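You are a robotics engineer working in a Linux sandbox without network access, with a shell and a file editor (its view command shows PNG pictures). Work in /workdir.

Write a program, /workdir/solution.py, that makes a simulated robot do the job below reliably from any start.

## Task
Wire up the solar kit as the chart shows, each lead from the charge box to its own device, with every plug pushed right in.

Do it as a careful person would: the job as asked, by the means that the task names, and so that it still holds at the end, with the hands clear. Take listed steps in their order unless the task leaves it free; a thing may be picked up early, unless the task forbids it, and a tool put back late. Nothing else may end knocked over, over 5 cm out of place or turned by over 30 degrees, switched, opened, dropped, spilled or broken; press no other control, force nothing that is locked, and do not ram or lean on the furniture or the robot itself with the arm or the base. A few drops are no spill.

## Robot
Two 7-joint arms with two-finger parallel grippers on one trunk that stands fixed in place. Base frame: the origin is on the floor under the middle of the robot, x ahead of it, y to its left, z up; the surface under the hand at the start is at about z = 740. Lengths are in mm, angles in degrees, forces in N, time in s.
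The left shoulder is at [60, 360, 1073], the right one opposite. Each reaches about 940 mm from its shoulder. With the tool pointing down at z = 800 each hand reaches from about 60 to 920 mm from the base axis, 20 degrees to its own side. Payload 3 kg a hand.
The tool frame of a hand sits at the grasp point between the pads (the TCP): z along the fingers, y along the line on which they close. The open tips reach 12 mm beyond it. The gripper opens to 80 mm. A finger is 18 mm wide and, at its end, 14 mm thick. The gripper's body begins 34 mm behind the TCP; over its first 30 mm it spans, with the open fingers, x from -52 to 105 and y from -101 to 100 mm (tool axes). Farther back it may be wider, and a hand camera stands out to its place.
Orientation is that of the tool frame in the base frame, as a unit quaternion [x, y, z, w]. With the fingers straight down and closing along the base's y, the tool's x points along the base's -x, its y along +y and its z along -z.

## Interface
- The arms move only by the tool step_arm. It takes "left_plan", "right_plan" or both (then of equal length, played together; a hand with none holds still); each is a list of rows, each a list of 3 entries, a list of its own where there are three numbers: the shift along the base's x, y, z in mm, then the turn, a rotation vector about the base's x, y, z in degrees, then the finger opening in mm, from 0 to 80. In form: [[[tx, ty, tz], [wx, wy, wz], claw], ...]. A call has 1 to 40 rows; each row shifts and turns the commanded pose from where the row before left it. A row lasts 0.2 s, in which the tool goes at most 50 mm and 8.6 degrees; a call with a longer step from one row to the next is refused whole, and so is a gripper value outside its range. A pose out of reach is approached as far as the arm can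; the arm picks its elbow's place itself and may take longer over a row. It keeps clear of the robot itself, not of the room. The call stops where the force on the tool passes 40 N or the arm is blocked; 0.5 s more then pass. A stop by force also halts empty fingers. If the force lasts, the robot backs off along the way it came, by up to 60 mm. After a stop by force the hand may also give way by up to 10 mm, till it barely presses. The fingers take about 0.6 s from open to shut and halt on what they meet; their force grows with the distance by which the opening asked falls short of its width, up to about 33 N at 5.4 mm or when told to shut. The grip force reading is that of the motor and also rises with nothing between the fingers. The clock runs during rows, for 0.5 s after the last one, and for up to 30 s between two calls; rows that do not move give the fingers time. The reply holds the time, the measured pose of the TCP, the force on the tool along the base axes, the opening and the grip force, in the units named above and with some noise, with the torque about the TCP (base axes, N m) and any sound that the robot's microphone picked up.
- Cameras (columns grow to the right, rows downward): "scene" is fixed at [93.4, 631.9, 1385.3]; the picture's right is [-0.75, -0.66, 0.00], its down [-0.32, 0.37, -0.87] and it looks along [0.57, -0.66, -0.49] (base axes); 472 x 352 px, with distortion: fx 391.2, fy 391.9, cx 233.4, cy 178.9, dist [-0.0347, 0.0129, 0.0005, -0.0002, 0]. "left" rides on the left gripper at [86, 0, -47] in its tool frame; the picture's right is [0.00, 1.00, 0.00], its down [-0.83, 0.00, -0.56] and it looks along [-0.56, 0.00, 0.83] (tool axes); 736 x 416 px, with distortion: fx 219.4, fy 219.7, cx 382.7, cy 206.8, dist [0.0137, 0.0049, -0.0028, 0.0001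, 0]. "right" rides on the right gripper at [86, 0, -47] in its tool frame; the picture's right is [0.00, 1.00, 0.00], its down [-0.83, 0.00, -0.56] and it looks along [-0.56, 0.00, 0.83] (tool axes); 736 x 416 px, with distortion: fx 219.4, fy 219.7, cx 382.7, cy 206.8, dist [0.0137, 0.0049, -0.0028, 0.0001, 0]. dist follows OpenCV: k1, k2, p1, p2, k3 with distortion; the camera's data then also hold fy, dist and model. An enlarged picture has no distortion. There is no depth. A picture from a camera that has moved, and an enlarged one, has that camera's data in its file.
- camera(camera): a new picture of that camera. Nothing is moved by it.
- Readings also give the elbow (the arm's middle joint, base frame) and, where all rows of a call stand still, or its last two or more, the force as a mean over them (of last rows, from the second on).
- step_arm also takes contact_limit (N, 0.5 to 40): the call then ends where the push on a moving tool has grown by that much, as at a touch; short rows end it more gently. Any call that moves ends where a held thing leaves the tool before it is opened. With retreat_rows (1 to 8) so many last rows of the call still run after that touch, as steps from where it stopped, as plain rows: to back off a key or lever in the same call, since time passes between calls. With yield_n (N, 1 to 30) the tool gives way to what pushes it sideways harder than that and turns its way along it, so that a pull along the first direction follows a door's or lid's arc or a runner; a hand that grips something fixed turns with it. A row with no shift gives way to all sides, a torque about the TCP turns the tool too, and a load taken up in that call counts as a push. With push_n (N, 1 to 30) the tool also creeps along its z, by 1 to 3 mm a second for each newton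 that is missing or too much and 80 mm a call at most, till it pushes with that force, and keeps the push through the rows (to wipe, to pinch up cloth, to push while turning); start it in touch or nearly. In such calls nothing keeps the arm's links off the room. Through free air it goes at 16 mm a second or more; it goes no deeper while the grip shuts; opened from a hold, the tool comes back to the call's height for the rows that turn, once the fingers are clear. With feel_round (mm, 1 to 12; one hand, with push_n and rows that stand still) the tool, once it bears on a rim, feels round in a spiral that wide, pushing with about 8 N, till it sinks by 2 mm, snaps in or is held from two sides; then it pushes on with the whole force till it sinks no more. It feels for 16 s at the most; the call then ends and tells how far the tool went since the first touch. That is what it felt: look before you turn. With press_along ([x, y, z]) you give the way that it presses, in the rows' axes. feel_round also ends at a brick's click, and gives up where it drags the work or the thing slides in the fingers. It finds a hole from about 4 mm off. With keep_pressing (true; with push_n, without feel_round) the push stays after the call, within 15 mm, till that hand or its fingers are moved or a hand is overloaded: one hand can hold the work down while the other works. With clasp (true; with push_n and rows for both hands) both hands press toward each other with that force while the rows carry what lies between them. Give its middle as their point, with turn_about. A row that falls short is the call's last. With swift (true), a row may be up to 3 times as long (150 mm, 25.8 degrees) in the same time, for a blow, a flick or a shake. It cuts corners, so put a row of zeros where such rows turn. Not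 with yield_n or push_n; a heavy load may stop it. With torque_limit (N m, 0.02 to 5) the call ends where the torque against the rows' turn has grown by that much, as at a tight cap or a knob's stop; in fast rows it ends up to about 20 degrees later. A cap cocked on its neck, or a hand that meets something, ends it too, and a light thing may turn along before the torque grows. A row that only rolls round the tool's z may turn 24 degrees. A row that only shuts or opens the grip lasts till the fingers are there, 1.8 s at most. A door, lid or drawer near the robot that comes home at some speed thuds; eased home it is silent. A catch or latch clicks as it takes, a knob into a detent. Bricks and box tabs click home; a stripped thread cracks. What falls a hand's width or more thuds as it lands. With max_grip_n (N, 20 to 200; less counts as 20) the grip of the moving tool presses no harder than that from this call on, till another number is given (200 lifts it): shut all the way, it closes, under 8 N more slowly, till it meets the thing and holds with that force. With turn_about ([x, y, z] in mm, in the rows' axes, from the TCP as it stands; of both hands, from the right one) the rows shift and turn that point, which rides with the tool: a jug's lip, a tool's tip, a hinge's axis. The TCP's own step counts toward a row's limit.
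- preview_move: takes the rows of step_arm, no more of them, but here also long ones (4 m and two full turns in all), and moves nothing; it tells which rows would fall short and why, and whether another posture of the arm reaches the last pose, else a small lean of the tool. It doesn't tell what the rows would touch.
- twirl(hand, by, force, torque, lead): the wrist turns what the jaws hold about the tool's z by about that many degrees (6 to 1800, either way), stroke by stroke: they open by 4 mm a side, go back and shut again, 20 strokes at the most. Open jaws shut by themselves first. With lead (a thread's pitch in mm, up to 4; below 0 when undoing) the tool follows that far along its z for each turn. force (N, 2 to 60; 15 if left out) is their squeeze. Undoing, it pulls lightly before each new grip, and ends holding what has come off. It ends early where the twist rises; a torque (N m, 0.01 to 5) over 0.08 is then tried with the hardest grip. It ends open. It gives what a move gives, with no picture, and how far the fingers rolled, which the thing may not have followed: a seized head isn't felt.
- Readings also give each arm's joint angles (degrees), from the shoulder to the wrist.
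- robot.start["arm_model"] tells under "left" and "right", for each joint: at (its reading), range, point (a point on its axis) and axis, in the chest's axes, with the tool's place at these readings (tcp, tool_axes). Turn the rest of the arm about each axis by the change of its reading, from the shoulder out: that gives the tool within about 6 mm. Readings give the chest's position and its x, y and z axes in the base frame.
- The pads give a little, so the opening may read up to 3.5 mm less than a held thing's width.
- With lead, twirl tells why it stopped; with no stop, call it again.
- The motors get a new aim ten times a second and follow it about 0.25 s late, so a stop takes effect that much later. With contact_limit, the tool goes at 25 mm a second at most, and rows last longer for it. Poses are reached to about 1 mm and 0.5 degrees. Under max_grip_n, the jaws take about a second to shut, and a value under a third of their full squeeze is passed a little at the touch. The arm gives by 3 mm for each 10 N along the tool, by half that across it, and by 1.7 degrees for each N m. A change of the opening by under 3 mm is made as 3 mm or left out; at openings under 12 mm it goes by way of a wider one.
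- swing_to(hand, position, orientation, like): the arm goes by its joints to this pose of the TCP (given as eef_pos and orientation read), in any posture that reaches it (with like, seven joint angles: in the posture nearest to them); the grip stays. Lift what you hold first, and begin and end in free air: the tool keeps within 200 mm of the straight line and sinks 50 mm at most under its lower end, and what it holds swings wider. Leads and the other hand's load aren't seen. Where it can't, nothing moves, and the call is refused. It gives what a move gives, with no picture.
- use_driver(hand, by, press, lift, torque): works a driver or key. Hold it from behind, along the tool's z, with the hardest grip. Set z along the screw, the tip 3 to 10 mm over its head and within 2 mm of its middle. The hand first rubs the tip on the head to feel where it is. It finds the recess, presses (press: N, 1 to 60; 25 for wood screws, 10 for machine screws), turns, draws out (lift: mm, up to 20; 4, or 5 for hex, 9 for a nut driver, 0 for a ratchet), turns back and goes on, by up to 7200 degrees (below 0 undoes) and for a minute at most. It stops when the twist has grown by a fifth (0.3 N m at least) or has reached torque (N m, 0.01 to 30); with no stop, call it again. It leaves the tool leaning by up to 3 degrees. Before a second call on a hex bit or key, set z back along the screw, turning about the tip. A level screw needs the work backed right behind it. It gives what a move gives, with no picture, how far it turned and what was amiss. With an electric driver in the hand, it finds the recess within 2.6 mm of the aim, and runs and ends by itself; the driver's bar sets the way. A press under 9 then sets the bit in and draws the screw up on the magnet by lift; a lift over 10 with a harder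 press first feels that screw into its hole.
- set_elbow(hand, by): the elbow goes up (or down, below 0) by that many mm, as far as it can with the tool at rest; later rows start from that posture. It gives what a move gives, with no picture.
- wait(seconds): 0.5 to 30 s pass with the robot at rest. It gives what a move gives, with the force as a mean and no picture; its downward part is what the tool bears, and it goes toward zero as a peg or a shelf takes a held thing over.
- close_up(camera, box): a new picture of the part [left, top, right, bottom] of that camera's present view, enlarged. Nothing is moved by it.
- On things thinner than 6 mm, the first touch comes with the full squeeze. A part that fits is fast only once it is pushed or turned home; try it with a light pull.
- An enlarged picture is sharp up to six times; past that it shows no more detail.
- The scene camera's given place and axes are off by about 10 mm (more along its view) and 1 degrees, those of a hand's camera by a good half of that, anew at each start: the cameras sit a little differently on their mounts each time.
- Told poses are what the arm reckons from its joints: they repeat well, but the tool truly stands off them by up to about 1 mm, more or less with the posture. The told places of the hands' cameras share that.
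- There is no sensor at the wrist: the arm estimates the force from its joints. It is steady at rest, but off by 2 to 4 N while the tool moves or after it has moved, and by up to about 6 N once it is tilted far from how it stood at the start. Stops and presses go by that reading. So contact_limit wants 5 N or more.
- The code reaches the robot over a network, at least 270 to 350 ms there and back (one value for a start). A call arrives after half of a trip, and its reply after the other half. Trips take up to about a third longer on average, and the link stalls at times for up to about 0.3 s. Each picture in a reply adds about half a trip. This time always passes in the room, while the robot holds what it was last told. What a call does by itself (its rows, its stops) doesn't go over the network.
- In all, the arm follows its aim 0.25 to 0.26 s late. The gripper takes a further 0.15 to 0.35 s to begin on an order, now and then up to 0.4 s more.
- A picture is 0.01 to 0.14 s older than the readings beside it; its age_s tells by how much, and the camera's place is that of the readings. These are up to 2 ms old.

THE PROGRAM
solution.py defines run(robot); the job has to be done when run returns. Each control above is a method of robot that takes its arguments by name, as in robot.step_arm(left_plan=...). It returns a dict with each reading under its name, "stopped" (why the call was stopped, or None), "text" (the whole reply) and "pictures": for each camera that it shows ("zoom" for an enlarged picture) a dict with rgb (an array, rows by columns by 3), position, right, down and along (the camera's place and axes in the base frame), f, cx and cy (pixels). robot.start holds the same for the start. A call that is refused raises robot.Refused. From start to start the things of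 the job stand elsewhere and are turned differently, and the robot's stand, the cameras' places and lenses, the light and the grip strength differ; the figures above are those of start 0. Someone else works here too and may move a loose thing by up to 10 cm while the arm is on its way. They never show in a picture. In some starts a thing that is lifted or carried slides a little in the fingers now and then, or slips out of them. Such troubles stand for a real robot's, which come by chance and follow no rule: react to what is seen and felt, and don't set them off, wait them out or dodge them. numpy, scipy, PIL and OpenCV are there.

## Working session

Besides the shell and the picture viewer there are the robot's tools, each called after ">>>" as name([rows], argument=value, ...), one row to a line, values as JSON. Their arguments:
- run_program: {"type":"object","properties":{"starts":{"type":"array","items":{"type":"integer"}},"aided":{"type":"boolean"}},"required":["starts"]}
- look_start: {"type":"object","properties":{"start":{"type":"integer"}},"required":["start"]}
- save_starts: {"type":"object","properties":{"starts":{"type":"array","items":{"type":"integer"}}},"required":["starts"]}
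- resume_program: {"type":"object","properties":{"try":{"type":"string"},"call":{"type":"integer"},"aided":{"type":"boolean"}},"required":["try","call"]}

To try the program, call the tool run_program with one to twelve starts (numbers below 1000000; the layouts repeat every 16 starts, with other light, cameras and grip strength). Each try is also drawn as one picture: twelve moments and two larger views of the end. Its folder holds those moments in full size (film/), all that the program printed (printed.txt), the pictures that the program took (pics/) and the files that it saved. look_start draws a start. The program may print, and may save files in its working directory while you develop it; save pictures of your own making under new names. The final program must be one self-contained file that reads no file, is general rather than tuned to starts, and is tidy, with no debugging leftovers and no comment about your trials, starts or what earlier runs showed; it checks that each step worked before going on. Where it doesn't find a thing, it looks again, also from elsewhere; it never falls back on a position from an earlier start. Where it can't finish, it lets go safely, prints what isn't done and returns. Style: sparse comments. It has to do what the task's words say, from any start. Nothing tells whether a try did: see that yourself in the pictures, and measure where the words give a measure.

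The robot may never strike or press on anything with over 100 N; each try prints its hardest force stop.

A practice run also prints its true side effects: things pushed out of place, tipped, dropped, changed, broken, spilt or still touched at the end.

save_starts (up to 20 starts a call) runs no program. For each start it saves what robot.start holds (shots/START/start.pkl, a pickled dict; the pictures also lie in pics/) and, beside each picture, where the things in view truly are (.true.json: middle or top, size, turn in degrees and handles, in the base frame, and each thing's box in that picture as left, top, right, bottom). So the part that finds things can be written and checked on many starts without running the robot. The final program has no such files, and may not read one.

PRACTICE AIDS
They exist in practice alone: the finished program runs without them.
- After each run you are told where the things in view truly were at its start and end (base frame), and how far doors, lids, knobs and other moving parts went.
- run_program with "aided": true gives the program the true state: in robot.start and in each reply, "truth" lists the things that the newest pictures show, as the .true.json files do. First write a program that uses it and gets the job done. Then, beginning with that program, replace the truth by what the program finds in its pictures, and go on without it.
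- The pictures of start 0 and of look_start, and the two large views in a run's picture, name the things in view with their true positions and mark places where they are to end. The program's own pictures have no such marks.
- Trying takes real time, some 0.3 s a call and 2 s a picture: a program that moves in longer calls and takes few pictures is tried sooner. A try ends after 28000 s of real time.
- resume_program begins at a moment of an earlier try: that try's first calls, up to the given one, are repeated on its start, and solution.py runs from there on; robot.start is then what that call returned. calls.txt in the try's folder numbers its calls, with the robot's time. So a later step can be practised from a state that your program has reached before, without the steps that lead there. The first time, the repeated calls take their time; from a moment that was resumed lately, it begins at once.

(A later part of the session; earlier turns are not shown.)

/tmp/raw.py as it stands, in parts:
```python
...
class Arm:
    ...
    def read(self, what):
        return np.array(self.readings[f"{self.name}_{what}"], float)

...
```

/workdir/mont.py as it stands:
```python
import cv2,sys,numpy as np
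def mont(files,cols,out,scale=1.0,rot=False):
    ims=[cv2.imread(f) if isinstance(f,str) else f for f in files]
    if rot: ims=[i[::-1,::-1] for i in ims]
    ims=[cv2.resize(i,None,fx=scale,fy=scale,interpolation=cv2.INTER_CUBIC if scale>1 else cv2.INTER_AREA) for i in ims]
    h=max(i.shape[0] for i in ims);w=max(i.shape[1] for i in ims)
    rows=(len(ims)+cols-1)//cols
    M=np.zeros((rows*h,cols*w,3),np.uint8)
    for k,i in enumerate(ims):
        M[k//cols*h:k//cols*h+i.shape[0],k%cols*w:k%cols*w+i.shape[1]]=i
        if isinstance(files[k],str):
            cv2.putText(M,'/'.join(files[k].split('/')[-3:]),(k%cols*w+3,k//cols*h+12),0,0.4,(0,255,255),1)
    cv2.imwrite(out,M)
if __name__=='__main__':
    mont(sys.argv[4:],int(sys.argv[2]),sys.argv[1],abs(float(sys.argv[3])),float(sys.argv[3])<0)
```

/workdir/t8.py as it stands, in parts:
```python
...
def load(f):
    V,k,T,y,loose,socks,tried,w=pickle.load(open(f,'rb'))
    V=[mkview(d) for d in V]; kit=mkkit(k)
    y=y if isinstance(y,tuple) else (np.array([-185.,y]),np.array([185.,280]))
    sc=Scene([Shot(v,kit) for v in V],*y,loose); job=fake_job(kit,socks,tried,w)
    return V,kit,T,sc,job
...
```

```bash
cd /workdir && cat solution.py | sed -n 880,1402p
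```

```text
HOIST_HEIGHT = 615.0


def route(arm, at, yaw, tilt, height):
    """Poses that lead to the given height before a place. All turning is done well away from the devices."""
    here, tilt = arm.place, min(tilt, 18)
    start = np.array([min(here[0], TURNING_LINE), here[1], here[2]])
    end = np.array([min(at[0], TURNING_LINE), at[1], height])
    return [(arm.kit.base(start), arm.axes), *arm.between(start, end, yaw, tilt), arm.pose(end, yaw, tilt)]


def way_to(move):
    arm = move.arm
    stand_off = X * max(15 - move.wall_gap(), 0)
    poses = [arm.pose(move.at + lift, move.yaw, move.tilt) for lift in (Z * 62 - stand_off, Z * 24 - stand_off, Z * 18, 0)]
    return route(arm, move.at, move.yaw, move.tilt, 115) + poses


def reach(arm, *poses, **options):
    if arm.go(*poses, **options) or not arm.is_at(*poses[-1]):
        raise Trouble(f"the {arm.name} hand was held up on its way")


def go_down(move, may_stop_short):
    arm, poses = move.arm, way_to(move)
    arm.opening = float(move.opening)
    reach(arm, *poses[:-4], settle=1)
    reach(arm, *poses[-4:-2], step=22, spin=4, settle=2)
    arm.go(*poses[-2:], step=3.5, contact_limit=TOUCH)
    if np.linalg.norm(arm.at - poses[-1][0]) > may_stop_short:
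        raise Trouble("something lies under the fingers")


def check_grip(move):
    if not move.widths[0] <= move.arm.read("grip_width") <= move.widths[1]:
        raise Trouble(f"the {move.plug.colour} plug is not in the fingers as it should be")


def convey(move, *poses, **options):
    """Once other leads are fast a cord can snag, so the hand then goes slowly and stops at a pull."""
    if move.guarded:
        options["contact_limit"] = TOUCH + 4
    reach(move.arm, *poses, step=16, spin=6, **options)
    check_grip(move)


def pick_up(move, near, height):
    """Grips the plug, slides it out from under any cord and lifts it. Returns its tip in the tool's frame."""
    arm, plug = move.arm, move.plug
    go_down(move, 3.0 if move.socket else 5.5)
    if not move.widths[0] <= arm.grip(0) <= move.widths[1]:
        arm.grip(move.opening)
        raise Trouble(f"the fingers did not get the {plug.colour} plug as they should")
    tip = plug.at + heading(plug.yaw) * 25
    tip[2] = plug.half[2] + plug.raised - 25 * np.sin(np.radians(plug.sag))
    tip = (tip - (arm.place + move.at) / 2) @ tool(move.yaw, move.tilt) * (1, 0, 1)
    stations = [arm.place + Z * 3]
    if near.crossed(-min(move.behind, 30), 27):
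        stations.append(stations[0] - heading(plug.yaw) * 45 + Z * 3)
    elif move.behind < 0 and near.crossed(-20, -move.behind):
        stations.append(stations[0] + heading(plug.yaw) * 45 + Z * 3)
    stations.append(np.append((stations[-1] - heading(plug.yaw) * 15 * bool(move.socket))[:2], height))
    for station in stations:
        station[0] = min(station[0], max(stations[0][0], TURNING_LINE))
    convey(move, *(arm.pose(p, move.yaw, move.tilt) for p in stations))
    return tip


def carry(move, at, yaw, height):
    convey(move, *route(move.arm, at, yaw, move.tilt, height))


def carrying_height(move):
    return 62 + 0.6 * max(move.behind - 30, 0)


def way_down(move, place):
    """The plug comes in nose first, so that its cord trails straight and does not turn it back."""
    way, floor = heading(place[2]), tip_drop(move.tilt) + 2.6
    at = np.array([*place[:2], floor if move.behind > 45 else max(move.at[2] + min(5.5 - move.plug.raised, 1.8), floor)])
    at -= way * move.behind
    return [[*(at - way * 65)[:2], carrying_height(move)], at - way * 20 + Z * 18, at + Z * 10, at]


def lay_down(move, places):
    arm = move.arm
    for place in places[:400:40]:
        stations, yaw = way_down(move, place), place[2] + move.twist
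        poses = [arm.pose(p, yaw, move.tilt) for p in stations]
        if arm.reaches(*route(arm, stations[0], yaw, move.tilt, stations[0][2]), *poses):
            carry(move, stations[0], yaw, stations[0][2])
            arm.go(*poses[1:], contact_limit=TOUCH)
            arm.grip(arm.read("grip_width") + 9)
            return
    raise Trouble("no place to lay the plug down")


def way_to_lane(move):
    """Stations (x, y, z, yaw, tilt) that hoist a lead clear of the table and pay it out along a lane, free plug first."""
    arm = move.arm
    start, end = move.lane if move.twist == 180 else move.lane[::-1]
    yaw = 0.87 * np.degrees(np.arctan2(end[1] - start[1], end[0] - start[0]))
    above = [min(move.at[0], TURNING_LINE), move.at[1], HOIST_HEIGHT]
    apex = arm.kit.local(arm.within_reach(*arm.pose(above, 0, 0))[0])
    first, last = arm.unwound(move.yaw), arm.unwound(yaw + move.twist)
    return np.array([[*above[:2], carrying_height(move), first, move.tilt], [*apex, first, 0], [*start, HOIST_HEIGHT, last, 0]]
                    + [[*at, last, move.tilt] for at in way_down(move, [*end, yaw])])


def eased(arm, start, end, rows):
    """Poses from one station to the next that gather and lose speed gently, so that a hanging lead does not swing."""
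    shares = (1 - np.cos(np.linspace(0, np.pi, rows + 1)[1:, None])) / 2
    return [arm.within_reach(*arm.pose(station[:3], *station[3:])) for station in start + (end - start) * shares]


def can_be_made(move):
    poses = way_to(move)
    if move.kind == "lay out":
        stations = way_to_lane(move)
        poses += [pose for start, end in zip(stations, stations[1:]) for pose in eased(move.arm, start, end, 2)]
    return move.arm.reaches(*poses)


def lay_out(move):
    arm, stations = move.arm, way_to_lane(move)
    reach(arm, arm.pose(stations[0, :3], *stations[0, 3:]), step=14)
    for start, end, rows in zip(stations, stations[1:], (30, 30, 38)):
        reach(arm, *eased(arm, start, end, rows))
        check_grip(move)
    arm.go(*(arm.pose(station[:3], *station[3:]) for station in stations[4:]), contact_limit=TOUCH)
    arm.grip(arm.read("grip_width") + 9)


def draw_out(move, near):
    arm = move.arm
    go_down(move, 9.0)
    goal = np.array([min(near.open_ground + 14, move.at[0] - 40), move.at[1], move.at[2] - tip_drop(move.tilt) + tip_drop(15)])
    reach(arm, arm.pose(move.at - X * 12, 0, move.tilt), arm.pose(goal, 0, 15), step=5, contact_limit=TOUCH + 4)
    arm.go(arm.pose(goal + (6, 0, 12), 0, 15), step=14)


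def rolled(move):
    """Whether a flat plug stands on its edge or on a corner in the fingers."""
    return move.plug.colour in FLAT and not 15.5 < move.arm.read("grip_width") < 18.5


def regrip(move, helper, tip, tilt, y):
    """The other hand feels for the metal tip, pinches it and sets the plug flat and straight for a new grip."""
    arm, yaw, point = move.arm, -90 * move.arm.side, np.array([-220.0, y, 170.0])
    place, axes = arm.kit.base(point), turn(Z, arm.kit.yaw + yaw) @ turn(Y, -31)
    new_tip = np.array([25 + move.socket.set_back, 0, -9.5]) @ tool(0, move.socket.tilt)

    def hold(tip, tilt):
        return place - axes @ tool(0, tilt) @ tip, axes @ tool(0, tilt)

    def pinch(gap, roll=90):
        return place + axes[:, 0] * (12 + gap), axes @ tool(180, 90, -roll * helper.side)

    convey(move, *route(arm, point, yaw, 0, point[2]))
    arm.raise_elbow()
    reach(arm, hold(tip, tilt), step=18, spin=6, settle=2)
    check_grip(move)
    way, helper.opening = route(helper, point + heading(yaw) * 130, -yaw, 0, 250), 0.0
    try:
        reach(helper, *way, pinch(35), settle=2)
        if not helper.go(pinch(-18), step=2, contact_limit=TOUCH):
            raise Trouble(f"the {helper.name} hand did not find the plug's tip")
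        place += axes[:, 0] * ((helper.at - arm.at - arm.axes @ tip) @ axes[:, 0] - 12)
        helper.go(pinch(3), step=5)
        for _ in range(2):
            helper.grip(40)
            reach(helper, pinch(-8), step=4, contact_limit=TOUCH + 4, settle=2)
            if helper.grip(0) < 2:
                raise Trouble(f"the {helper.name} hand did not get the plug's tip")
            arm.grip(50)
            on_edge = helper.read("grip_width") > 8
            helper.go(pinch(-8, 0 if on_edge else 90), settle=1)
            arm.go(hold(new_tip, move.socket.tilt), step=3, spin=3, settle=2)
            arm.grip(0)
            if not on_edge:
                break
    finally:
        helper.grip(40)
        helper.go((helper.at - helper.axes[:, 2] * 40, helper.axes), way[-1])
        helper.rest()
    check_grip(move)
    if rolled(move):
        raise Trouble("the plug still does not lie flat in the fingers")
    reach(arm, arm.pose(point, yaw, 18), step=18, spin=6)
    return new_tip, move.socket.tilt


def push_rocking(arm, tip, force, lean=0):
    """Pushes while rocking the plug about its tip, after lowering its tail by lean degrees."""
    leaning = [[[0.0] * 3, [0.0, -1.0, 0.0], 0.0]] * lean
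    rocking = [[(sign * shift).tolist(), (sign * twist).tolist(), 0.0] for shift, twist in ((-0.5 * Z, -Y), (0.4 * Y, Z))
               for sign in (1, 0.5, -0.5, -1, -1, -0.5, 0.5, 1)]
    arm.play(arm.still(3) + leaning + rocking, push_n=force, press_along=arm.kit.axes[:, 0].tolist(),
             turn_about=(arm.axes @ tip).tolist())


def push_home(arm, rim, tip):
    """Pushes until the plug snaps in, and then once more, as the snap comes a little before it is right in."""
    if "snap" not in arm.heard:
        arm.play(arm.still(7), push_n=24, press_along=arm.kit.axes[:, 0].tolist())
    for lean in (0, 4, 4):
        if "snap" in arm.heard or arm.kit.local(arm.at + arm.axes @ tip)[0] < rim + 1.5:
            break
        push_rocking(arm, tip, 29, lean)
    if "snap" not in arm.heard:
        return False
    push_rocking(arm, tip, 26)
    return True


def plug_in(move, tip, tilt):
    arm, socket = move.arm, move.socket
    tilt = max(tilt, socket.tilt - 2) + (socket.colour in FLAT)
    at_rim = socket.at - tool(0, tilt) @ tip

    def pose(ahead, up=0):
        return arm.pose(at_rim + (ahead, 0, up), 0, tilt)

    reach(arm, pose(-45, 24), pose(-18), step=18, spin=4, settle=2)
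    for spiral in (0, 4, 8):
        check_grip(move)
        if not arm.go(pose(-4), step=4, contact_limit=TOUCH, settle=1):
            arm.go(pose(9 if spiral == 0 else -1.5), step=1.5, contact_limit=6)
        if spiral:
            arm.play(arm.still(10), push_n=22, press_along=arm.kit.axes[:, 0].tolist(), feel_round=spiral)
        if push_home(arm, socket.at[0], tip):
            socket.filled = True
            arm.grip(move.widths[1] + 7)
            return
        arm.go((arm.kit.base(arm.place - X * 20), arm.axes), step=3, settle=1)
    reach(arm, pose(-45, 24), step=10)


# ---- the job ----

MIDDLE = (-185, 0)
SEARCH = [MIDDLE, (-370, 0)] + [(x, y * side) for x, y in ((-185, 300), (-370, 280), (-185, 540), (-370, 540)) for side in (1, -1)]
LANES = np.array([[(-420, 60), (-340, 635)], [(-335, 60), (-265, 635)], [(-250, 60), (-190, 635)]], float)


def survey_middle(place):
    return np.clip(place[:2], (-385, -540), (MIDDLE[0], 540)).astype(float)


def well_seen(scene, place, closely=False):
    return (abs(survey_middle(place) - scene.middle) < (0.4 if closely else 0.75) * scene.half).all()


class Job:
    def __init__(self, robot):
        self.robot = robot
        readings = dict(robot.start)
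        self.arms = [Arm(robot, name, readings) for name in ("left", "right")]
        self.working = None
        self.sockets, self.tried, self.unsorted, self.lanes = [], [], [], {}
        self.last_seen = {colour: [] for colour in CHART}
        self.moves, self.detours = Counter(), Counter()

    def use(self, arm):
        if self.working and (self.working is not arm or arm.contorted):
            self.working.rest()
        self.working = arm

    def clear_hand(self):
        """Sets down whatever is still held, opens, and lifts the hand away from the table and the devices."""
        arm = self.working
        if arm is None or arm.kit is None:
            return
        if arm.opening == 0 and arm.read("grip_width") > 0.8:
            x, y, z = arm.place
            low = arm.kit.local(arm.within_reach(arm.kit.base([min(x, -110), y, tip_drop(arm.tilt) + 4]), arm.axes)[0])
            arm.go((arm.kit.base([*low[:2], z]), arm.axes), step=5, contact_limit=TOUCH + 4)
            arm.go((arm.kit.base([*arm.place[:2], low[2]]), arm.axes), step=5, contact_limit=TOUCH)
            arm.grip(arm.read("grip_width") + 10)
        if arm.place[2] < 150:
            x, y, z = arm.kit.local(arm.at - arm.axes[:, 2] * 20 * (arm.axes[0, 2] > 0))
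            stations = [x, y, z], [x - 3, y, max(z + 15, 75)], [min(x, TURNING_LINE), y, 170]
            arm.go(*((arm.kit.base(p), arm.axes) for p in stations), step=24)

    def first_sight_of_box(self):
        ahead = np.array([750.0, 0.0, 790.0])
        for arm in self.arms:
            middle = find_box(View(arm.lens, arm.mount_error), ahead, 0, (100, 200, 40))
            if middle is not None:
                return middle
        for y in (0, 200, -200):
            arm = self.arms[y < 0]
            self.arms[y >= 0].rest()
            arm.go(([480, y, 1020], tool(0, 5)))
            middle = find_box(arm.look(around(ahead + Y * y, (120, 320, 60))), ahead + Y * y, 0, (140, 200, 40))
            if middle is not None:
                return middle
        raise Trouble("the charge box was not found")

    def measure_kit(self):
        middle = self.first_sight_of_box()
        self.working, devices = self.arms[0], {}
        for arm in self.arms[::-1]:
            self.use(arm)
            arm.kit = calibrate(arm, middle)
            arm.raise_elbow()
            devices.update(find_devices(arm, arm.kit, 220))
        for arm in self.arms:
            if len(devices) < len(CHART):
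                self.use(arm)
                devices = {**find_devices(arm, arm.kit, 270), **devices}
        for colour, y in BOX_SOCKETS.items():
            if colour in devices:
                self.sockets += [Socket(colour, "charge box", np.array([0, y, SOCKET_HEIGHT])),
                                 Socket(colour, CHART[colour], devices[colour])]

    def empty(self, colour=None):
        return [s for s in self.sockets if not s.filled and colour in (None, s.colour)]

    def arm_for(self, colour):
        """The arm on the side of this lead's device."""
        return self.arms[int([s for s in self.sockets if s.colour == colour][-1].at[1] < 0)]

    def view_from(self, eye, points):
        """A view from this place of the camera, with the fingers just out of the way of the points."""
        arm = self.working
        arm.opening = 80.0
        camera = arm.mount_at + arm.mount_axes @ arm.mount_error[:3]
        tilt = np.degrees(np.arctan2(points[:, 0].max() - eye[0], eye[2] - 30) - np.arctan2(camera[0] - 9, 12 - camera[2]))
        R = tool(arm.kit.yaw, tilt)
        goal, R = arm.within_reach(arm.kit.base(eye) - R @ camera, R)
        stop = arm.go(*arm.between(arm.place, arm.kit.local(goal), 0, tilt), (goal, R), step=48, spin=8.4)
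        if stop and "force" in stop:
            raise Trouble(f"something holds the {arm.name} hand back")
        arm.raise_elbow()
        return arm.look(arm.kit.base(points))

    def survey(self, place):
        """The scene round a place. Away from the devices the hand can come lower and see a smaller part better."""
        middle = survey_middle(place)
        scale, side = np.interp(middle[0], (-275, MIDDLE[0]), (0.7, 1.0)), self.working.side
        half = np.array([185, 280]) * scale
        eyes = [*middle, 0] + scale * np.array([(5, 120 * side, 340), (-95, -140 * side, 330), (-215, 40 * side, 320)])
        shots = [Shot(self.view_from(eye, around([*middle, 10], [*half, 10])), self.working.kit) for eye in eyes]
        scene = Scene(shots, middle, half, {colour: len(self.empty(colour)) for colour in CHART})
        for colour, places in self.last_seen.items():
            found = [plug.at[:2] for plug in scene.plugs if plug.colour == colour]
            places[:] = found + [p for p in places if not well_seen(scene, p) and distances(p, found) > 80]
        return scene

    def check_sockets(self):
        """Looks along the row for sockets that have lost their plug."""
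        lost = []
        for arm, on_box in product(sorted(self.arms, key=lambda a: a is not self.working), (True, False)):
            row = [s for s in self.sockets if s.at[1] * arm.side > 0 and (s.owner == "charge box") == on_box]
            if any(s.filled for s in row):
                self.use(arm)
                middle = np.mean([s.at for s in row], 0)
                view = self.view_from((-130, middle[1], 260), around(middle - X * 25, (45, 150, 10)))
                lost += [s for s in row if s.filled and s.shows_empty(view, arm.kit)]
        for socket in lost:
            socket.filled = False
            self.last_seen[socket.colour].insert(0, socket.at[:2])

    def priced(self, near, moves, arms, extra):
        """The cheapest of these moves for these arms, with what hinders them added to their cost."""
        priced = []
        for move in sorted(moves, key=lambda m: m.cost):
            if move.wall_gap() < 2.5 or sum(m.cost < move.cost + extra for m in priced) > 3:
                continue
            cost = move.cost + extra + near.hindrance(move)
            cost += 2.5 * sum(kind == move.kind and np.linalg.norm(at - move.at) < 10 for kind, at in self.tried)
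            for arm in arms:
                strain = arm.strain(move.at, move.yaw, move.tilt) + (arm.strain(move.socket.at - X * 25, 0) if move.socket else 0)
                priced.append(replace(move, arm=arm, cost=cost + strain + 0.5 * (arm is not self.working)))
        return priced

    def ways_to_lay_out(self, near):
        """The leads that lie farthest from the devices go first, each to the outermost lane that is free."""
        arm = self.arm_for(near.plug.colour)
        free = LANES[sum(self.arm_for(colour) is arm for colour in self.lanes) % len(LANES)] * (1, arm.side)
        lane = self.lanes.get(near.plug.colour, free)
        holds = [replace(move, kind="lay out", lane=lane) for move in near.holds() if -10 <= move.behind <= 30]
        return self.priced(near, holds, [arm], 0)

    def ways_to_plug_in(self, near):
        socket = min(self.empty(near.plug.colour), key=lambda s: abs(s.at[1] - 0.7 * near.plug.at[1]))
        return self.priced(near, near.takes(socket), self.arms, 0)

    def options(self, scene, colours, ways):
        """All moves, the best first. A plug is only moved aside to make it or its neighbour easier to take."""
        options, wanted = [], [p for p in scene.plugs if p.colour in colours and well_seen(scene, p.at, p.score < 0.53)]
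        for plug in scene.plugs:
            if self.moves[plug.colour] >= MOVES_PER_LEAD or not any(np.linalg.norm(plug.at - p.at) < 60 for p in wanted):
                continue
            near = Surroundings(scene, plug, self.sockets)
            detour = (3.5 if plug in wanted else 8.0) + 2 * self.detours[plug.colour]
            moves = self.priced(near, near.holds(), self.arms, detour) + (ways(near) if plug in wanted else [])
            if plug.at[0] > near.open_ground + 8:
                plugs, cords = near.in_lane()
                moves += self.priced(near, near.rakes(), self.arms, detour - 2 + 6 * len(plugs) + 2 * cords)
            later = 4 * ramp(plug.at[0], -320, -120) + 3.5 * ramp(plug.score, SURE, LIKELY)
            options += [(replace(move, cost=move.cost + later), near) for move in moves]
        return sorted(options, key=lambda option: option[0].cost)

    def choose(self, options):
        for move, near in options[:10]:
            if move.cost < 30:
                self.use(move.arm)
                self.tried.append((move.kind, move.at))
                if can_be_made(move):
                    return move, near
        return None

    def carry_out(self, move, near):
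        colour, move.guarded = move.plug.colour, any(s.filled for s in self.sockets)
        if move.kind == "draw out":
            draw_out(move, near)
            return
        tip = pick_up(move, near, 100 if move.socket else carrying_height(move))
        if move.kind == "lay out":
            lay_out(move)
            self.unsorted.remove(colour)
            self.lanes[colour], self.last_seen[colour] = move.lane, list(move.lane)
            return
        if not (move.socket and self.connect(move, tip)):
            lay_down(move, near.resting_places(move, self.arm_for(colour)))

    def connect(self, move, tip):
        """Plugs in what is held. A plug that sits badly in the fingers, or will not go in, is gripped anew."""
        helper, tilt = self.arms[move.arm is self.arms[0]], move.tilt + move.plug.sag
        for again in (False, True):
            if again or rolled(move) or tilt < move.socket.tilt - 3:
                tip, tilt = regrip(move, helper, tip, tilt, 80 * self.arm_for(move.plug.colour).side)
            carry(move, move.socket.at, 0, 110)
            plug_in(move, tip, tilt)
            if move.socket.filled:
                return True
        return False

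    def make(self, move, near):
        colour, move.arm.heard = move.plug.colour, ""
        self.moves[colour] += 1
        self.detours[colour] = self.detours[colour] + 1 if move.kind in ("lay aside", "draw out") else 0
        self.last_seen[colour] = [p for p in self.last_seen[colour] if np.linalg.norm(p - move.plug.at[:2]) > 1]
        try:
            self.carry_out(move, near)
        except (Trouble, self.robot.Refused) as trouble:
            print(f"could not {move.kind} the {colour} lead this time: {trouble}")
        if not (move.socket and move.socket.filled):
            self.last_seen[colour].append(move.arm.place[:2])
        self.clear_hand()
        if "pop" in move.arm.heard:
            self.check_sockets()

    def advance(self, colours, ways, first=()):
        """Looks for these leads, first where they were last seen, and makes the best move. Tells whether there was one."""
        scenes, colours = [], [colour for colour in colours if self.moves[colour] < MOVES_PER_LEAD]
        while colours:
            known = sorted((p for colour in colours for p in self.last_seen[colour]), key=lambda p: -abs(p[1]))
            place = next((p for p in [*first, *known, *SEARCH] if not any(well_seen(s, p, True) for s in scenes)), None)
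            if place is None:
                break
            if abs(place[1]) > 150:
                self.use(self.arms[int(place[1] < 0)])
            else:
                self.use(self.arm_for(colours[0]) if len(colours) == 1 else self.working)
            scenes.append(self.survey(place))
            choice = self.choose(self.options(scenes[-1], colours, ways))
            if choice:
                self.make(*choice)
                return True
        return False

    def out_of_lane(self):
        """Of a lead that lies along its lane, just one plug shows in the middle: at the lane's inner end."""
        plugs = [plug for plug in self.survey((LANES[:, 0, 0].mean(), 0)).plugs if plug.score > 0.5]
        return [colour for colour, lane in self.lanes.items()
                if [np.linalg.norm(p.at[:2] - lane[0]) < 100 for p in plugs if p.colour == colour] != [True]]

    def lay_out_leads(self):
        """Clears the ground before the sockets, so that no wired lead will come to lie on a loose one."""
        self.unsorted = [colour for colour in CHART if self.empty(colour)]
        for _ in range(3):
            while self.advance(self.unsorted, self.ways_to_lay_out, [MIDDLE]):
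                pass
            self.unsorted = self.out_of_lane()
            if not self.unsorted:
                break

    def wire_up(self):
        """The leads that lie nearest to the devices go first."""
        self.moves, self.detours = Counter(), Counter()
        for _ in range(3):
            order = [colour for colour in CHART if colour not in self.lanes] + list(self.lanes)[::-1]
            while waiting := [colour for colour in order if self.empty(colour)]:
                if not self.advance(waiting[:1], self.ways_to_plug_in):
                    order.remove(waiting[0])
            self.check_sockets()
            if not self.empty():
                break

    def withdraw(self):
        self.clear_hand()
        if self.working:
            self.working.rest()


def run(robot):
    job = Job(robot)
    try:
        job.measure_kit()
        job.lay_out_leads()
        job.wire_up()
    except (Trouble, robot.Refused) as trouble:
        print(f"stopped: {trouble}")
    try:
        job.withdraw()
    except (Trouble, robot.Refused) as trouble:
        print(f"the hands may not be clear: {trouble}")
    undone = [f"{colour} lead to the {owner}" for colour in CHART for owner in ("charge box", CHART[colour])
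              if not any(s.filled and (s.colour, s.owner) == (colour, owner) for s in job.sockets)]
    print("not done: " + ", ".join(undone) if undone else "all six leads are plugged in")
```

```bash
cd /workdir && cat runs/034_start176/pics/534_zoom.json; echo; cat off.py | head -40; tail -22 runs/034_start176/calls.txt | cut -c1-220
```

```text
{"position": [642.1, 373.5, 993.9], "right": [0.0032, 1.0, 0.0004], "down": [0.9647, -0.0032, 0.2632], "along": [0.2632, -0.0005, -0.9647], "f": 505.5, "cx": 379.7, "cy": 104.9, "age_s": 0.026}
import glob, pickle, sys, time
def load_src(*names):
    g = {}
    src = ''.join(open(f).read() for f in sorted(glob.glob('/workdir/src/[a-h]_*.py')))
    exec(compile(src, 'src', 'exec'), g)
    g['dbg'] = lambda *a: None
    g['dbg_scene'] = lambda *a: None
    g['dbg_true'] = g['dbg_cam'] = g['dbg_pic'] = g['dbg_save'] = g['dbg_move'] = lambda *a: None
    return g
G = load_src(); globals().update({k: v for k, v in G.items() if not k.startswith('__')})
np.set_printoptions(precision=2, suppress=True, linewidth=200)
from mont import mont
def mkview(d):
    v = View.__new__(View); v.__dict__.update(d)
    if isinstance(v.rgb,bytes): v.rgb=np.ascontiguousarray(cv2.imdecode(np.frombuffer(v.rgb,np.uint8),1)[...,::-1])
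    return v
def mkkit(d):
    return Kit(d['middle'], d['yaw'])
def load_survey(f):
    V, k, T = pickle.load(open(f, 'rb'))[:3]
    return [mkview(d) for d in V], mkkit(k), T
def bgr(a): return np.ascontiguousarray(np.clip(a, 0, 255).astype(np.uint8)[..., ::-1])
def draw_scene(sc, k=2):
    H,W=sc.shape; img=np.full((H,W,3),120,np.float32)
    for c,P in sc.cords.items():
        ij=((P[:,:2]-sc.corner)/sc.CELL).round().astype(int); img[ij[:,0],ij[:,1]]=PAINT[c]
    img=cv2.resize(img,None,fx=k,fy=k,interpolation=cv2.INTER_NEAREST); img=bgr(img)
    px=lambda p: tuple((((np.asarray(p)[:2]-sc.corner)/sc.CELL+.5)*k)[::-1].round().astype(int).tolist())
    for P in sc.cords.values():
        for q in P[P[:,2]>6]: cv2.circle(img,px(q),0,(0,128,255) if q[2]<20 else (255,0,255),-1)
    for p in sc.plugs:
        h=p.half; pts=[p.at+p.axes@q for q in ([-15,-h[1],0],[15,-h[1],0],[25,0,0],[15,h[1],0],[-15,h[1],0])]
        cv2.polylines(img,[np.array([px(q) for q in pts])],True,(255,0,255),1)
        for q in p.cord[::2]: cv2.circle(img,px(q),1,(255,255,0) if q[2]<6 else (0,128,255),-1)
    return np.ascontiguousarray(img[::-1,::-1])
def errors(sc,kit,T):
    out=[]
    for p in sc.plugs:
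        ts=[t for t in T if t['name']==p.colour+' plug']
        if not ts: out.append((p,None)); continue
456 1232.9 s step_arm
457 1234.6 s step_arm
458 1239.0 s step_arm
459 1251.3 s step_arm
460 1254.0 s step_arm
461 1255.8 s step_arm
462 1258.0 s step_arm
463 1260.4 s step_arm
464 1265.1 s step_arm
465 1267.6 s step_arm
466 1270.1 s step_arm
467 1272.3 s step_arm
468 1272.6 s close_up
469 1274.9 s step_arm
470 1275.3 s close_up
471 1279.0 s step_arm
472 1280.8 s set_elbow
473 1284.8 s step_arm
474 1285.2 s close_up
475 1287.7 s step_arm
476 1288.0 s close_up
477 1291.8 s step_arm
```

```bash
cd /workdir && cat > t40.py <<'EOF'
# blue plugs at the end of CLEAN runs: crops from the last check_sockets pictures
import glob, json, sys, cv2, numpy as np
rows=[]
for d in sorted(glob.glob(f'runs/{sys.argv[1]}'),key=lambda d:int(d.split('start')[1])):
    fs=sorted(glob.glob(d+'/pics/*_zoom.png'),key=lambda f:int(f.split('/')[-1].split('_')[0]))[-4:]
    tiles=[]
    for f in fs:
        j=json.load(open(f[:-4]+'.json'))
        if j['position'][1]>0: continue
        im=cv2.imread(f); a=im.astype(float)+8
        m=((a[...,0]/a[...,2]>2.2)&(a[...,0]/a[...,1]>1.6)).astype(np.uint8)
        n=int(d.split('start')[1])%16; face=720 if n in (3,8,9,10) else 770
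        A=np.array([j['right'],j['down'],j['along']]); 
        def px(p):
            q=A@(np.array(p)-j['position']); return q[:2]/q[2]*j['f']+(j['cx'],j['cy'])
        s=2.2; ys=np.arange(j['position'][1]+150,j['position'][1]-150,-1/s); xs=np.arange(face+16,face-60,-1/s)
        P=np.stack(np.meshgrid(xs,ys,[798.],indexing='ij'),-1)[:,:,0]; q=(P-j['position'])@A.T
        uv=(q[...,:2]/q[...,2:]*j['f']+(j['cx'],j['cy'])).astype(np.float32)
        top=cv2.remap(im,uv,None,cv2.INTER_LINEAR); mt=cv2.remap(m,uv,None,cv2.INTER_NEAREST)
        band=cv2.blur(mt[int(24*s):int(42*s)].astype(np.float32).mean(0)[None],(int(16*s),1))[0]
        c=int(np.clip(band.argmax(),66,len(band)-67))
        tiles.append(top[:,c-66:c+66])
    im=np.hstack(tiles[:2]).copy(); cv2.putText(im,d.split('start')[1],(3,160),0,.5,(255,255,255),2); rows.append(cv2.copyMakeBorder(im,2,2,3,3,0))
while len(rows)%4: rows.append(rows[0]*0)
cv2.imwrite('v/final.png',np.vstack([np.hstack(rows[i:i+4]) for i in range(0,len(rows),4)]))
EOF
python3 t40.py '034_*'
```

```text
Traceback (most recent call last):
  File "/workdir/t40.py", line 25, in <module>
    cv2.imwrite('v/final.png',np.vstack([np.hstack(rows[i:i+4]) for i in range(0,len(rows),4)]))
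                              ~~~~~~~~~^^^^^^^^^^^^^^^^^^^^^^^^^^^^^^^^^^^^^^^^^^^^^^^^^^^^^^^^
ValueError: all the input array dimensions except for the concatenation axis must match exactly, but along dimension 1, the array at index 0 has size 1080 and the array at index 2 has size 948
```

View /workdir/v/final.png

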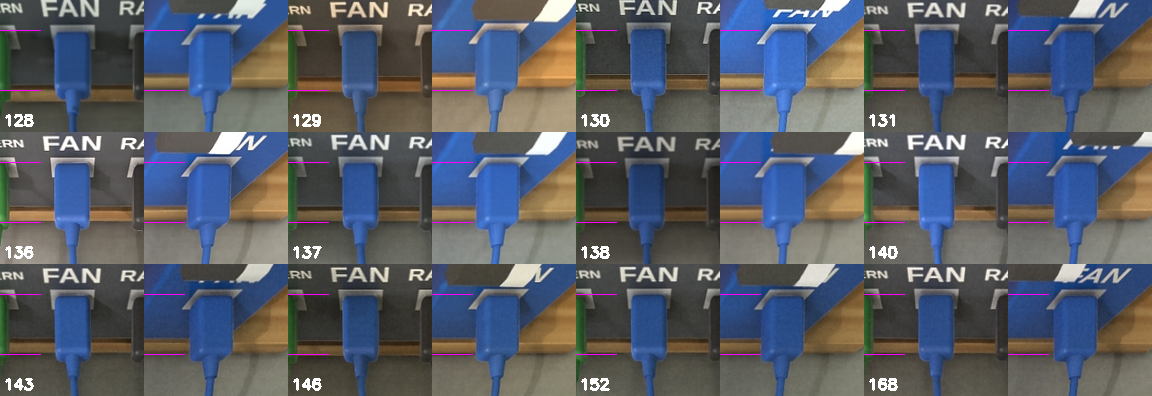

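```bash
cd /workdir && rm -f v/final.png && sed -i "s/im=np.hstack(tiles\[:2\]).copy()/im=np.hstack((tiles+[tiles[0]*0])[:2]).copy()/" t40.py && python3 t40.py '034_*' && ls -la v/final.png
```

```text
-rw-r--r-- 1 agent agent 687397 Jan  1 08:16 v/final.png
```

View /workdir/v/final.png

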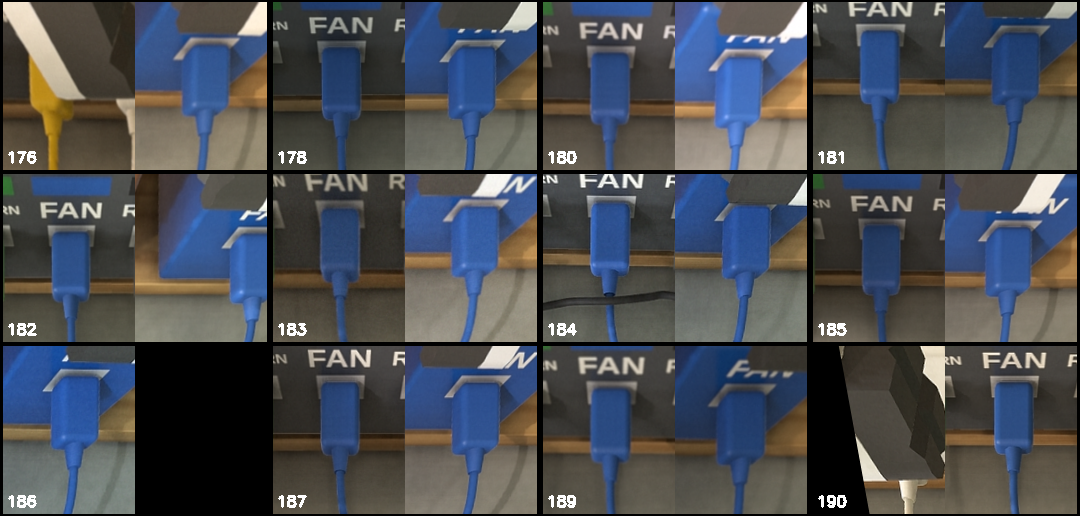

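```bash
cd /workdir && python3 - <<'EOF'
s=open('t40.py').read()
s=s.replace("    tiles=[]\n","    tiles=[]\n    fs=sorted(fs,key=lambda f:json.load(open(f[:-4]+'.json'))['position'][1])[:2][::-1]\n").replace("        if j['position'][1]>0: continue\n","")
open('t40.py','w').write(s)
EOF
rm v/final.png; python3 t40.py '034_*'; ls v/final.png; grep -c . runs/034_start184/calls.txt; ls runs/034_start184/film; ls runs/034_start184/pics | grep png | sort -n | tr '\n' ' '
```

```text
v/final.png
1026
00_0s.png
01_50s.png
02_100s.png
03_213s.png
04_344s.png
05_553s.png
06_775s.png
07_959s.png
08_1198s.png
09_1641s.png
10_2029s.png
11_2385s.png
000_left.png 000_right.png 000_scene.png 004_zoom.png 006_zoom.png 009_zoom.png 011_zoom.png 014_zoom.png 016_zoom.png 018_zoom.png 021_zoom.png 023_zoom.png 026_zoom.png 028_zoom.png 032_zoom.png 035_zoom.png 037_zoom.png 040_zoom.png 042_zoom.png 045_zoom.png 047_zoom.png 049_zoom.png 053_zoom.png 055_zoom.png 058_zoom.png 060_zoom.png 063_zoom.png 065_zoom.png 087_zoom.png 090_zoom.png 092_zoom.png 113_zoom.png 116_zoom.png 118_zoom.png 137_zoom.png 139_zoom.png 141_zoom.png 160_zoom.png 162_zoom.png 164_zoom.png 183_zoom.png 185_zoom.png 187_zoom.png 189_zoom.png 191_zoom.png 193_zoom.png 196_zoom.png 198_zoom.png 200_zoom.png 203_zoom.png 205_zoom.png 207_zoom.png 210_zoom.png 212_zoom.png 214_zoom.png 231_zoom.png 233_zoom.png 236_zoom.png 240_zoom.png 242_zoom.png 244_zoom.png 261_zoom.png 263_zoom.png 265_zoom.png 269_zoom.png 271_zoom.png 273_zoom.png 288_zoom.png 291_zoom.png 293_zoom.png 309_zoom.png 311_zoom.png 313_zoom.png 317_zoom.png 319_zoom.png 321_zoom.png 337_zoom.png 339_zoom.png 341_zoom.png 345_zoom.png 347_zoom.png 349_zoom.png 365_zoom.png 367_zoom.png 369_zoom.png 372_zoom.png 374_zoom.png 376_zoom.png 392_zoom.png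 394_zoom.png 396_zoom.png 410_zoom.png 412_zoom.png 414_zoom.png 431_zoom.png 433_zoom.png 435_zoom.png 452_zoom.png 454_zoom.png 456_zoom.png 474_zoom.png 476_zoom.png 478_zoom.png 481_zoom.png 483_zoom.png 485_zoom.png 504_zoom.png 506_zoom.png 508_zoom.png 525_zoom.png 527_zoom.png 529_zoom.png 548_zoom.png 550_zoom.png 552_zoom.png 566_zoom.png 568_zoom.png 570_zoom.png 589_zoom.png 591_zoom.png 593_zoom.png 597_zoom.png 599_zoom.png 601_zoom.png 615_zoom.png 617_zoom.png 620_zoom.png 633_zoom.png 635_zoom.png 637_zoom.png 664_zoom.png 666_zoom.png 669_zoom.png 678_zoom.png 680_zoom.png 682_zoom.png 696_zoom.png 698_zoom.png 700_zoom.png 727_zoom.png 729_zoom.png 731_zoom.png 747_zoom.png 749_zoom.png 753_zoom.png 755_zoom.png 758_zoom.png 760_zoom.png 762_zoom.png 764_zoom.png 766_zoom.png 768_zoom.png 770_zoom.png 772_zoom.png 774_zoom.png 777_zoom.png 779_zoom.png 781_zoom.png 783_zoom.png 785_zoom.png 787_zoom.png 790_zoom.png 792_zoom.png 794_zoom.png 797_zoom.png 799_zoom.png 801_zoom.png 804_zoom.png 806_zoom.png 809_zoom.png 812_zoom.png 814_zoom.png 816_zoom.png 819_zoom.png 821_zoom.png 823_zoom.png 825_zoom.png 827_zoom.png 829_zoom.png 845_zoom.png 847_zoom.png 849_zoom.png 863_zoom.png 865_zoom.png 867_zoom.png 885_zoom.png 887_zoom.png 889_zoom.png 906_zoom.png 908_zoom.png 911_zoom.png 927_zoom.png 930_zoom.png 933_zoom.png 935_zoom.png 937_zoom.png 939_zoom.png 941_zoom.png 943_zoom.png 945_zoom.png 948_zoom.png 951_zoom.png 953_zoom.png 955_zoom.png 959_zoom.png 961_zoom.png 963_zoom.png 967_zoom.png 969_zoom.png 971_zoom.png 974_zoom.png 976_zoom.png 978_zoom.png 981_zoom.png 983_zoom.png 985_zoom.png 988_zoom.png 990_zoom.png 992_zoom.png 995_zoom.png 997_zoom.png 999_zoom.png 1002_zoom.png 1004_zoom.png 1006_zoom.png 1008_zoom.png 1010_zoom.png 1013_zoom.png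 1015_zoom.png 1019_zoom.png 1021_zoom.png 1023_zoom.png 1025_zoom.png 1027_zoom.png 1029_zoom.png 1032_zoom.png 1034_zoom.png 1036_zoom.png 1039_zoom.png 1041_zoom.png 1043_zoom.png 1047_zoom.png 1049_zoom.png 1051_zoom.png 1054_zoom.png 1056_zoom.png 1058_zoom.png 1061_zoom.png 1063_zoom.png 1065_zoom.png 1068_zoom.png 1070_zoom.png 1072_zoom.png 1075_zoom.png 1077_zoom.png 1079_zoom.png 1082_zoom.png 1084_zoom.png 1086_zoom.png 1088_zoom.png 1091_zoom.png 1094_zoom.png 1096_zoom.png 
```

View /workdir/v/final.png

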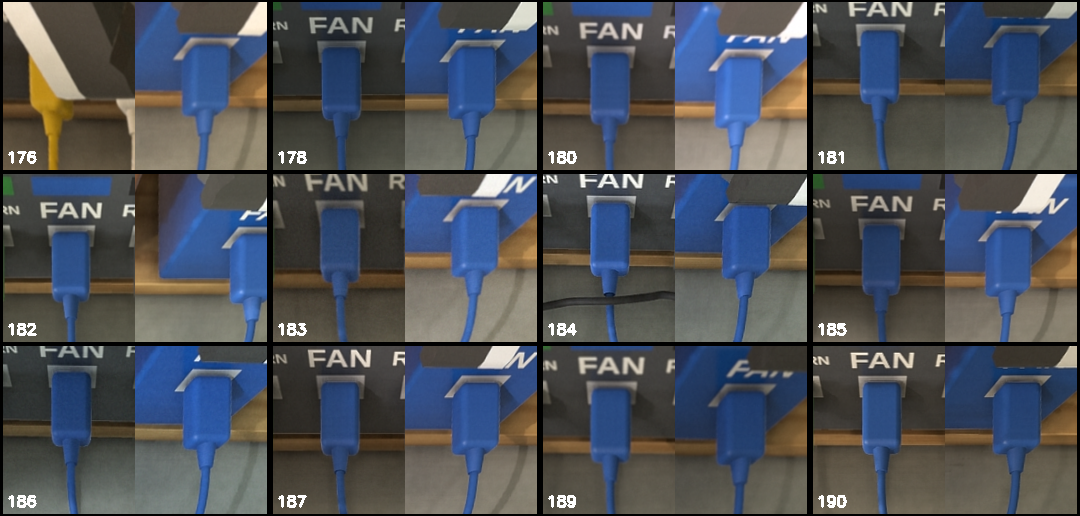

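```bash
cd /workdir && P=runs/034_start176/pics; python3 mont.py v/a.png 2 0.8 $P/526_zoom.png $P/528_zoom.png $P/532_zoom.png $P/534_zoom.png; for i in 526 528 532 534; do cut -c1-50 $P/${i}_zoom.json; done; cat t8.py | head -40
```

```text
{"position": [611.0, -8.5, 999.2], "right": [-0.00
{"position": [641.4, -241.2, 999.7], "right": [-0.
{"position": [641.9, 129.9, 995.9], "right": [-0.0
{"position": [642.1, 373.5, 993.9], "right": [0.00
from off import *
def load(f):
    V,k,T,y,loose,socks,tried,w=pickle.load(open(f,'rb'))
    V=[mkview(d) for d in V]; kit=mkkit(k)
    y=y if isinstance(y,tuple) else (np.array([-185.,y]),np.array([185.,280]))
    sc=Scene([Shot(v,kit) for v in V],*y,loose); job=fake_job(kit,socks,tried,w)
    return V,kit,T,sc,job
def top(V,kit,i=1,k=1.5):
    img=V[i].plane(kit.base([20,400,3]),-kit.axes[:,1]/k,-kit.axes[:,0]/k,(int(440*k),int(800*k)))[0]
    return bgr(img)
if __name__=='__main__':
    run=sys.argv[1]; fs=[]
    for n in sys.argv[2:]:
        V,kit,T=load_survey(glob.glob(f'runs/{run}*/d{int(n):03d}_survey.pkl')[0])
        im=top(V,kit,1,.8); cv2.putText(im,n,(5,20),0,.7,(255,255,255),2); cv2.imwrite(f'v/t{n}.png',im); fs.append(im)
    while len(fs)%2: fs.append(fs[0]*0)
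    cv2.imwrite('v/tops.png',np.vstack([np.hstack(fs[i:i+2]) for i in range(0,len(fs),2)]))
```

View /workdir/v/a.png

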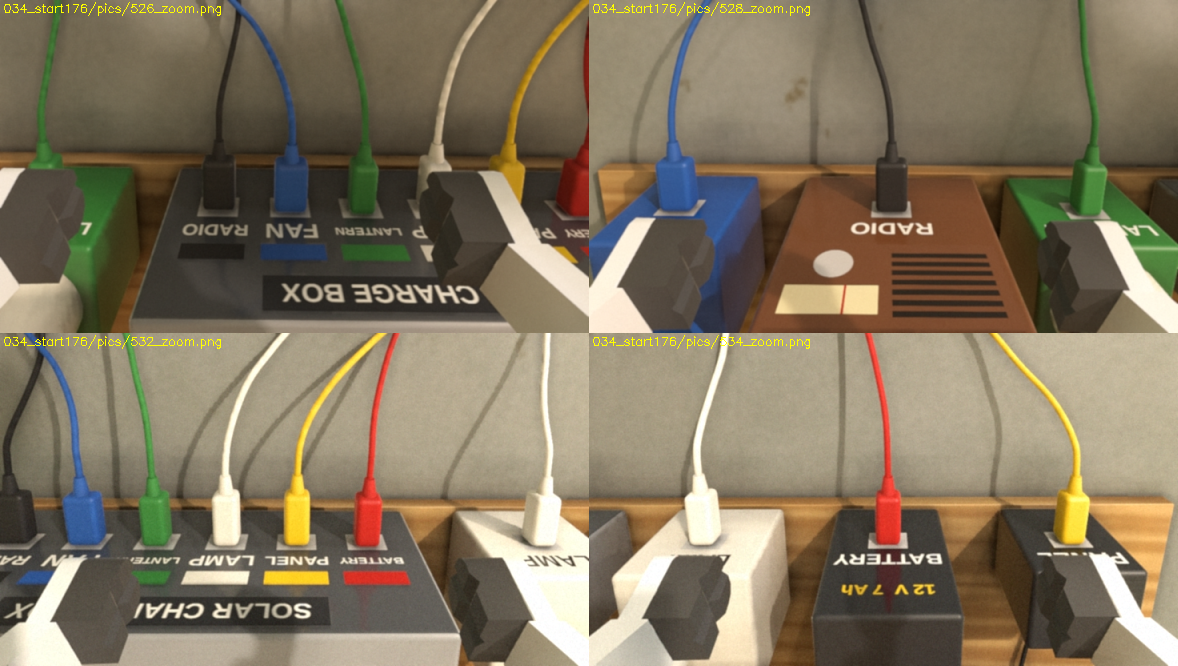

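```bash
cd /workdir && cat > t41.py <<'EOF'
# top views from a CLEAN run's zoom pictures: t41.py RUN n n n
import glob, json, sys, cv2, numpy as np
d='runs/'+sys.argv[1]; tiles=[]
n=int(d.split('start')[1])%16; face=720 if n in (3,8,9,10) else 770
for i in sys.argv[2:]:
    f=f'{d}/pics/{int(i):03d}_zoom.png'; j=json.load(open(f[:-4]+'.json')); im=cv2.imread(f)
    A=np.array([j['right'],j['down'],j['along']]); s=.62; y0=round(j['position'][1]/50)*50
    ys=np.arange(y0+400,y0-400,-1/s); xs=np.arange(face+30,face-510,-1/s)
    P=np.stack(np.meshgrid(xs,ys,[744.],indexing='ij'),-1)[:,:,0]; q=(P-j['position'])@A.T
    uv=(q[...,:2]/np.maximum(q[...,2:],1)*j['f']+(j['cx'],j['cy'])).astype(np.float32)
    t=cv2.remap(im,uv,None,cv2.INTER_AREA); cv2.putText(t,f'{i} y{y0}',(3,t.shape[0]-6),0,.5,(255,255,255),2); tiles.append(t)
while len(tiles)%3: tiles.append(tiles[0]*0)
cv2.imwrite('v/tops.png',np.vstack([np.hstack(tiles[i:i+3]) for i in range(0,len(tiles),3)]))
EOF
python3 t41.py 034_start184 65 92 118 141 164 187 193 200 214 236 244 265
```

```text
(no output)
```

View /workdir/v/tops.png

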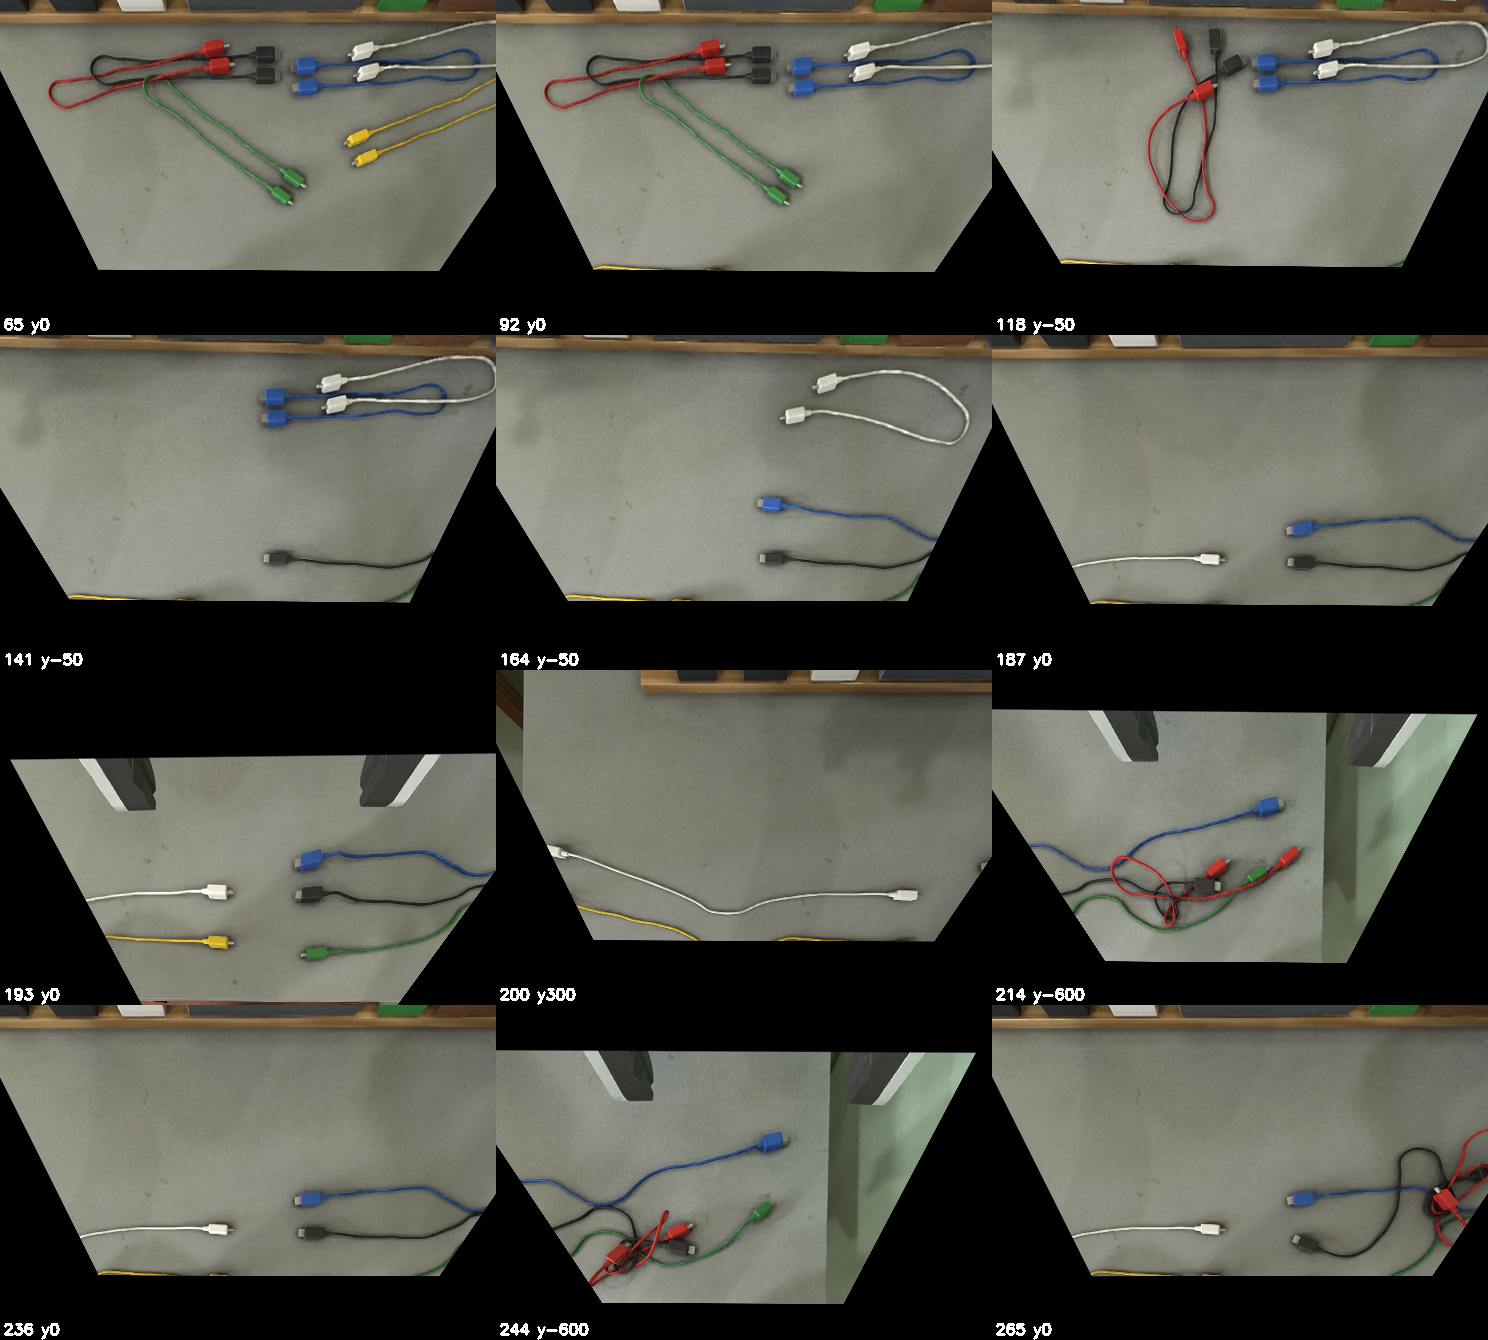

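```bash
cd /workdir && python3 t41.py 034_start184 273 293 313 321 341 349 369 396 456 529 570 601
```

```text
(no output)
```

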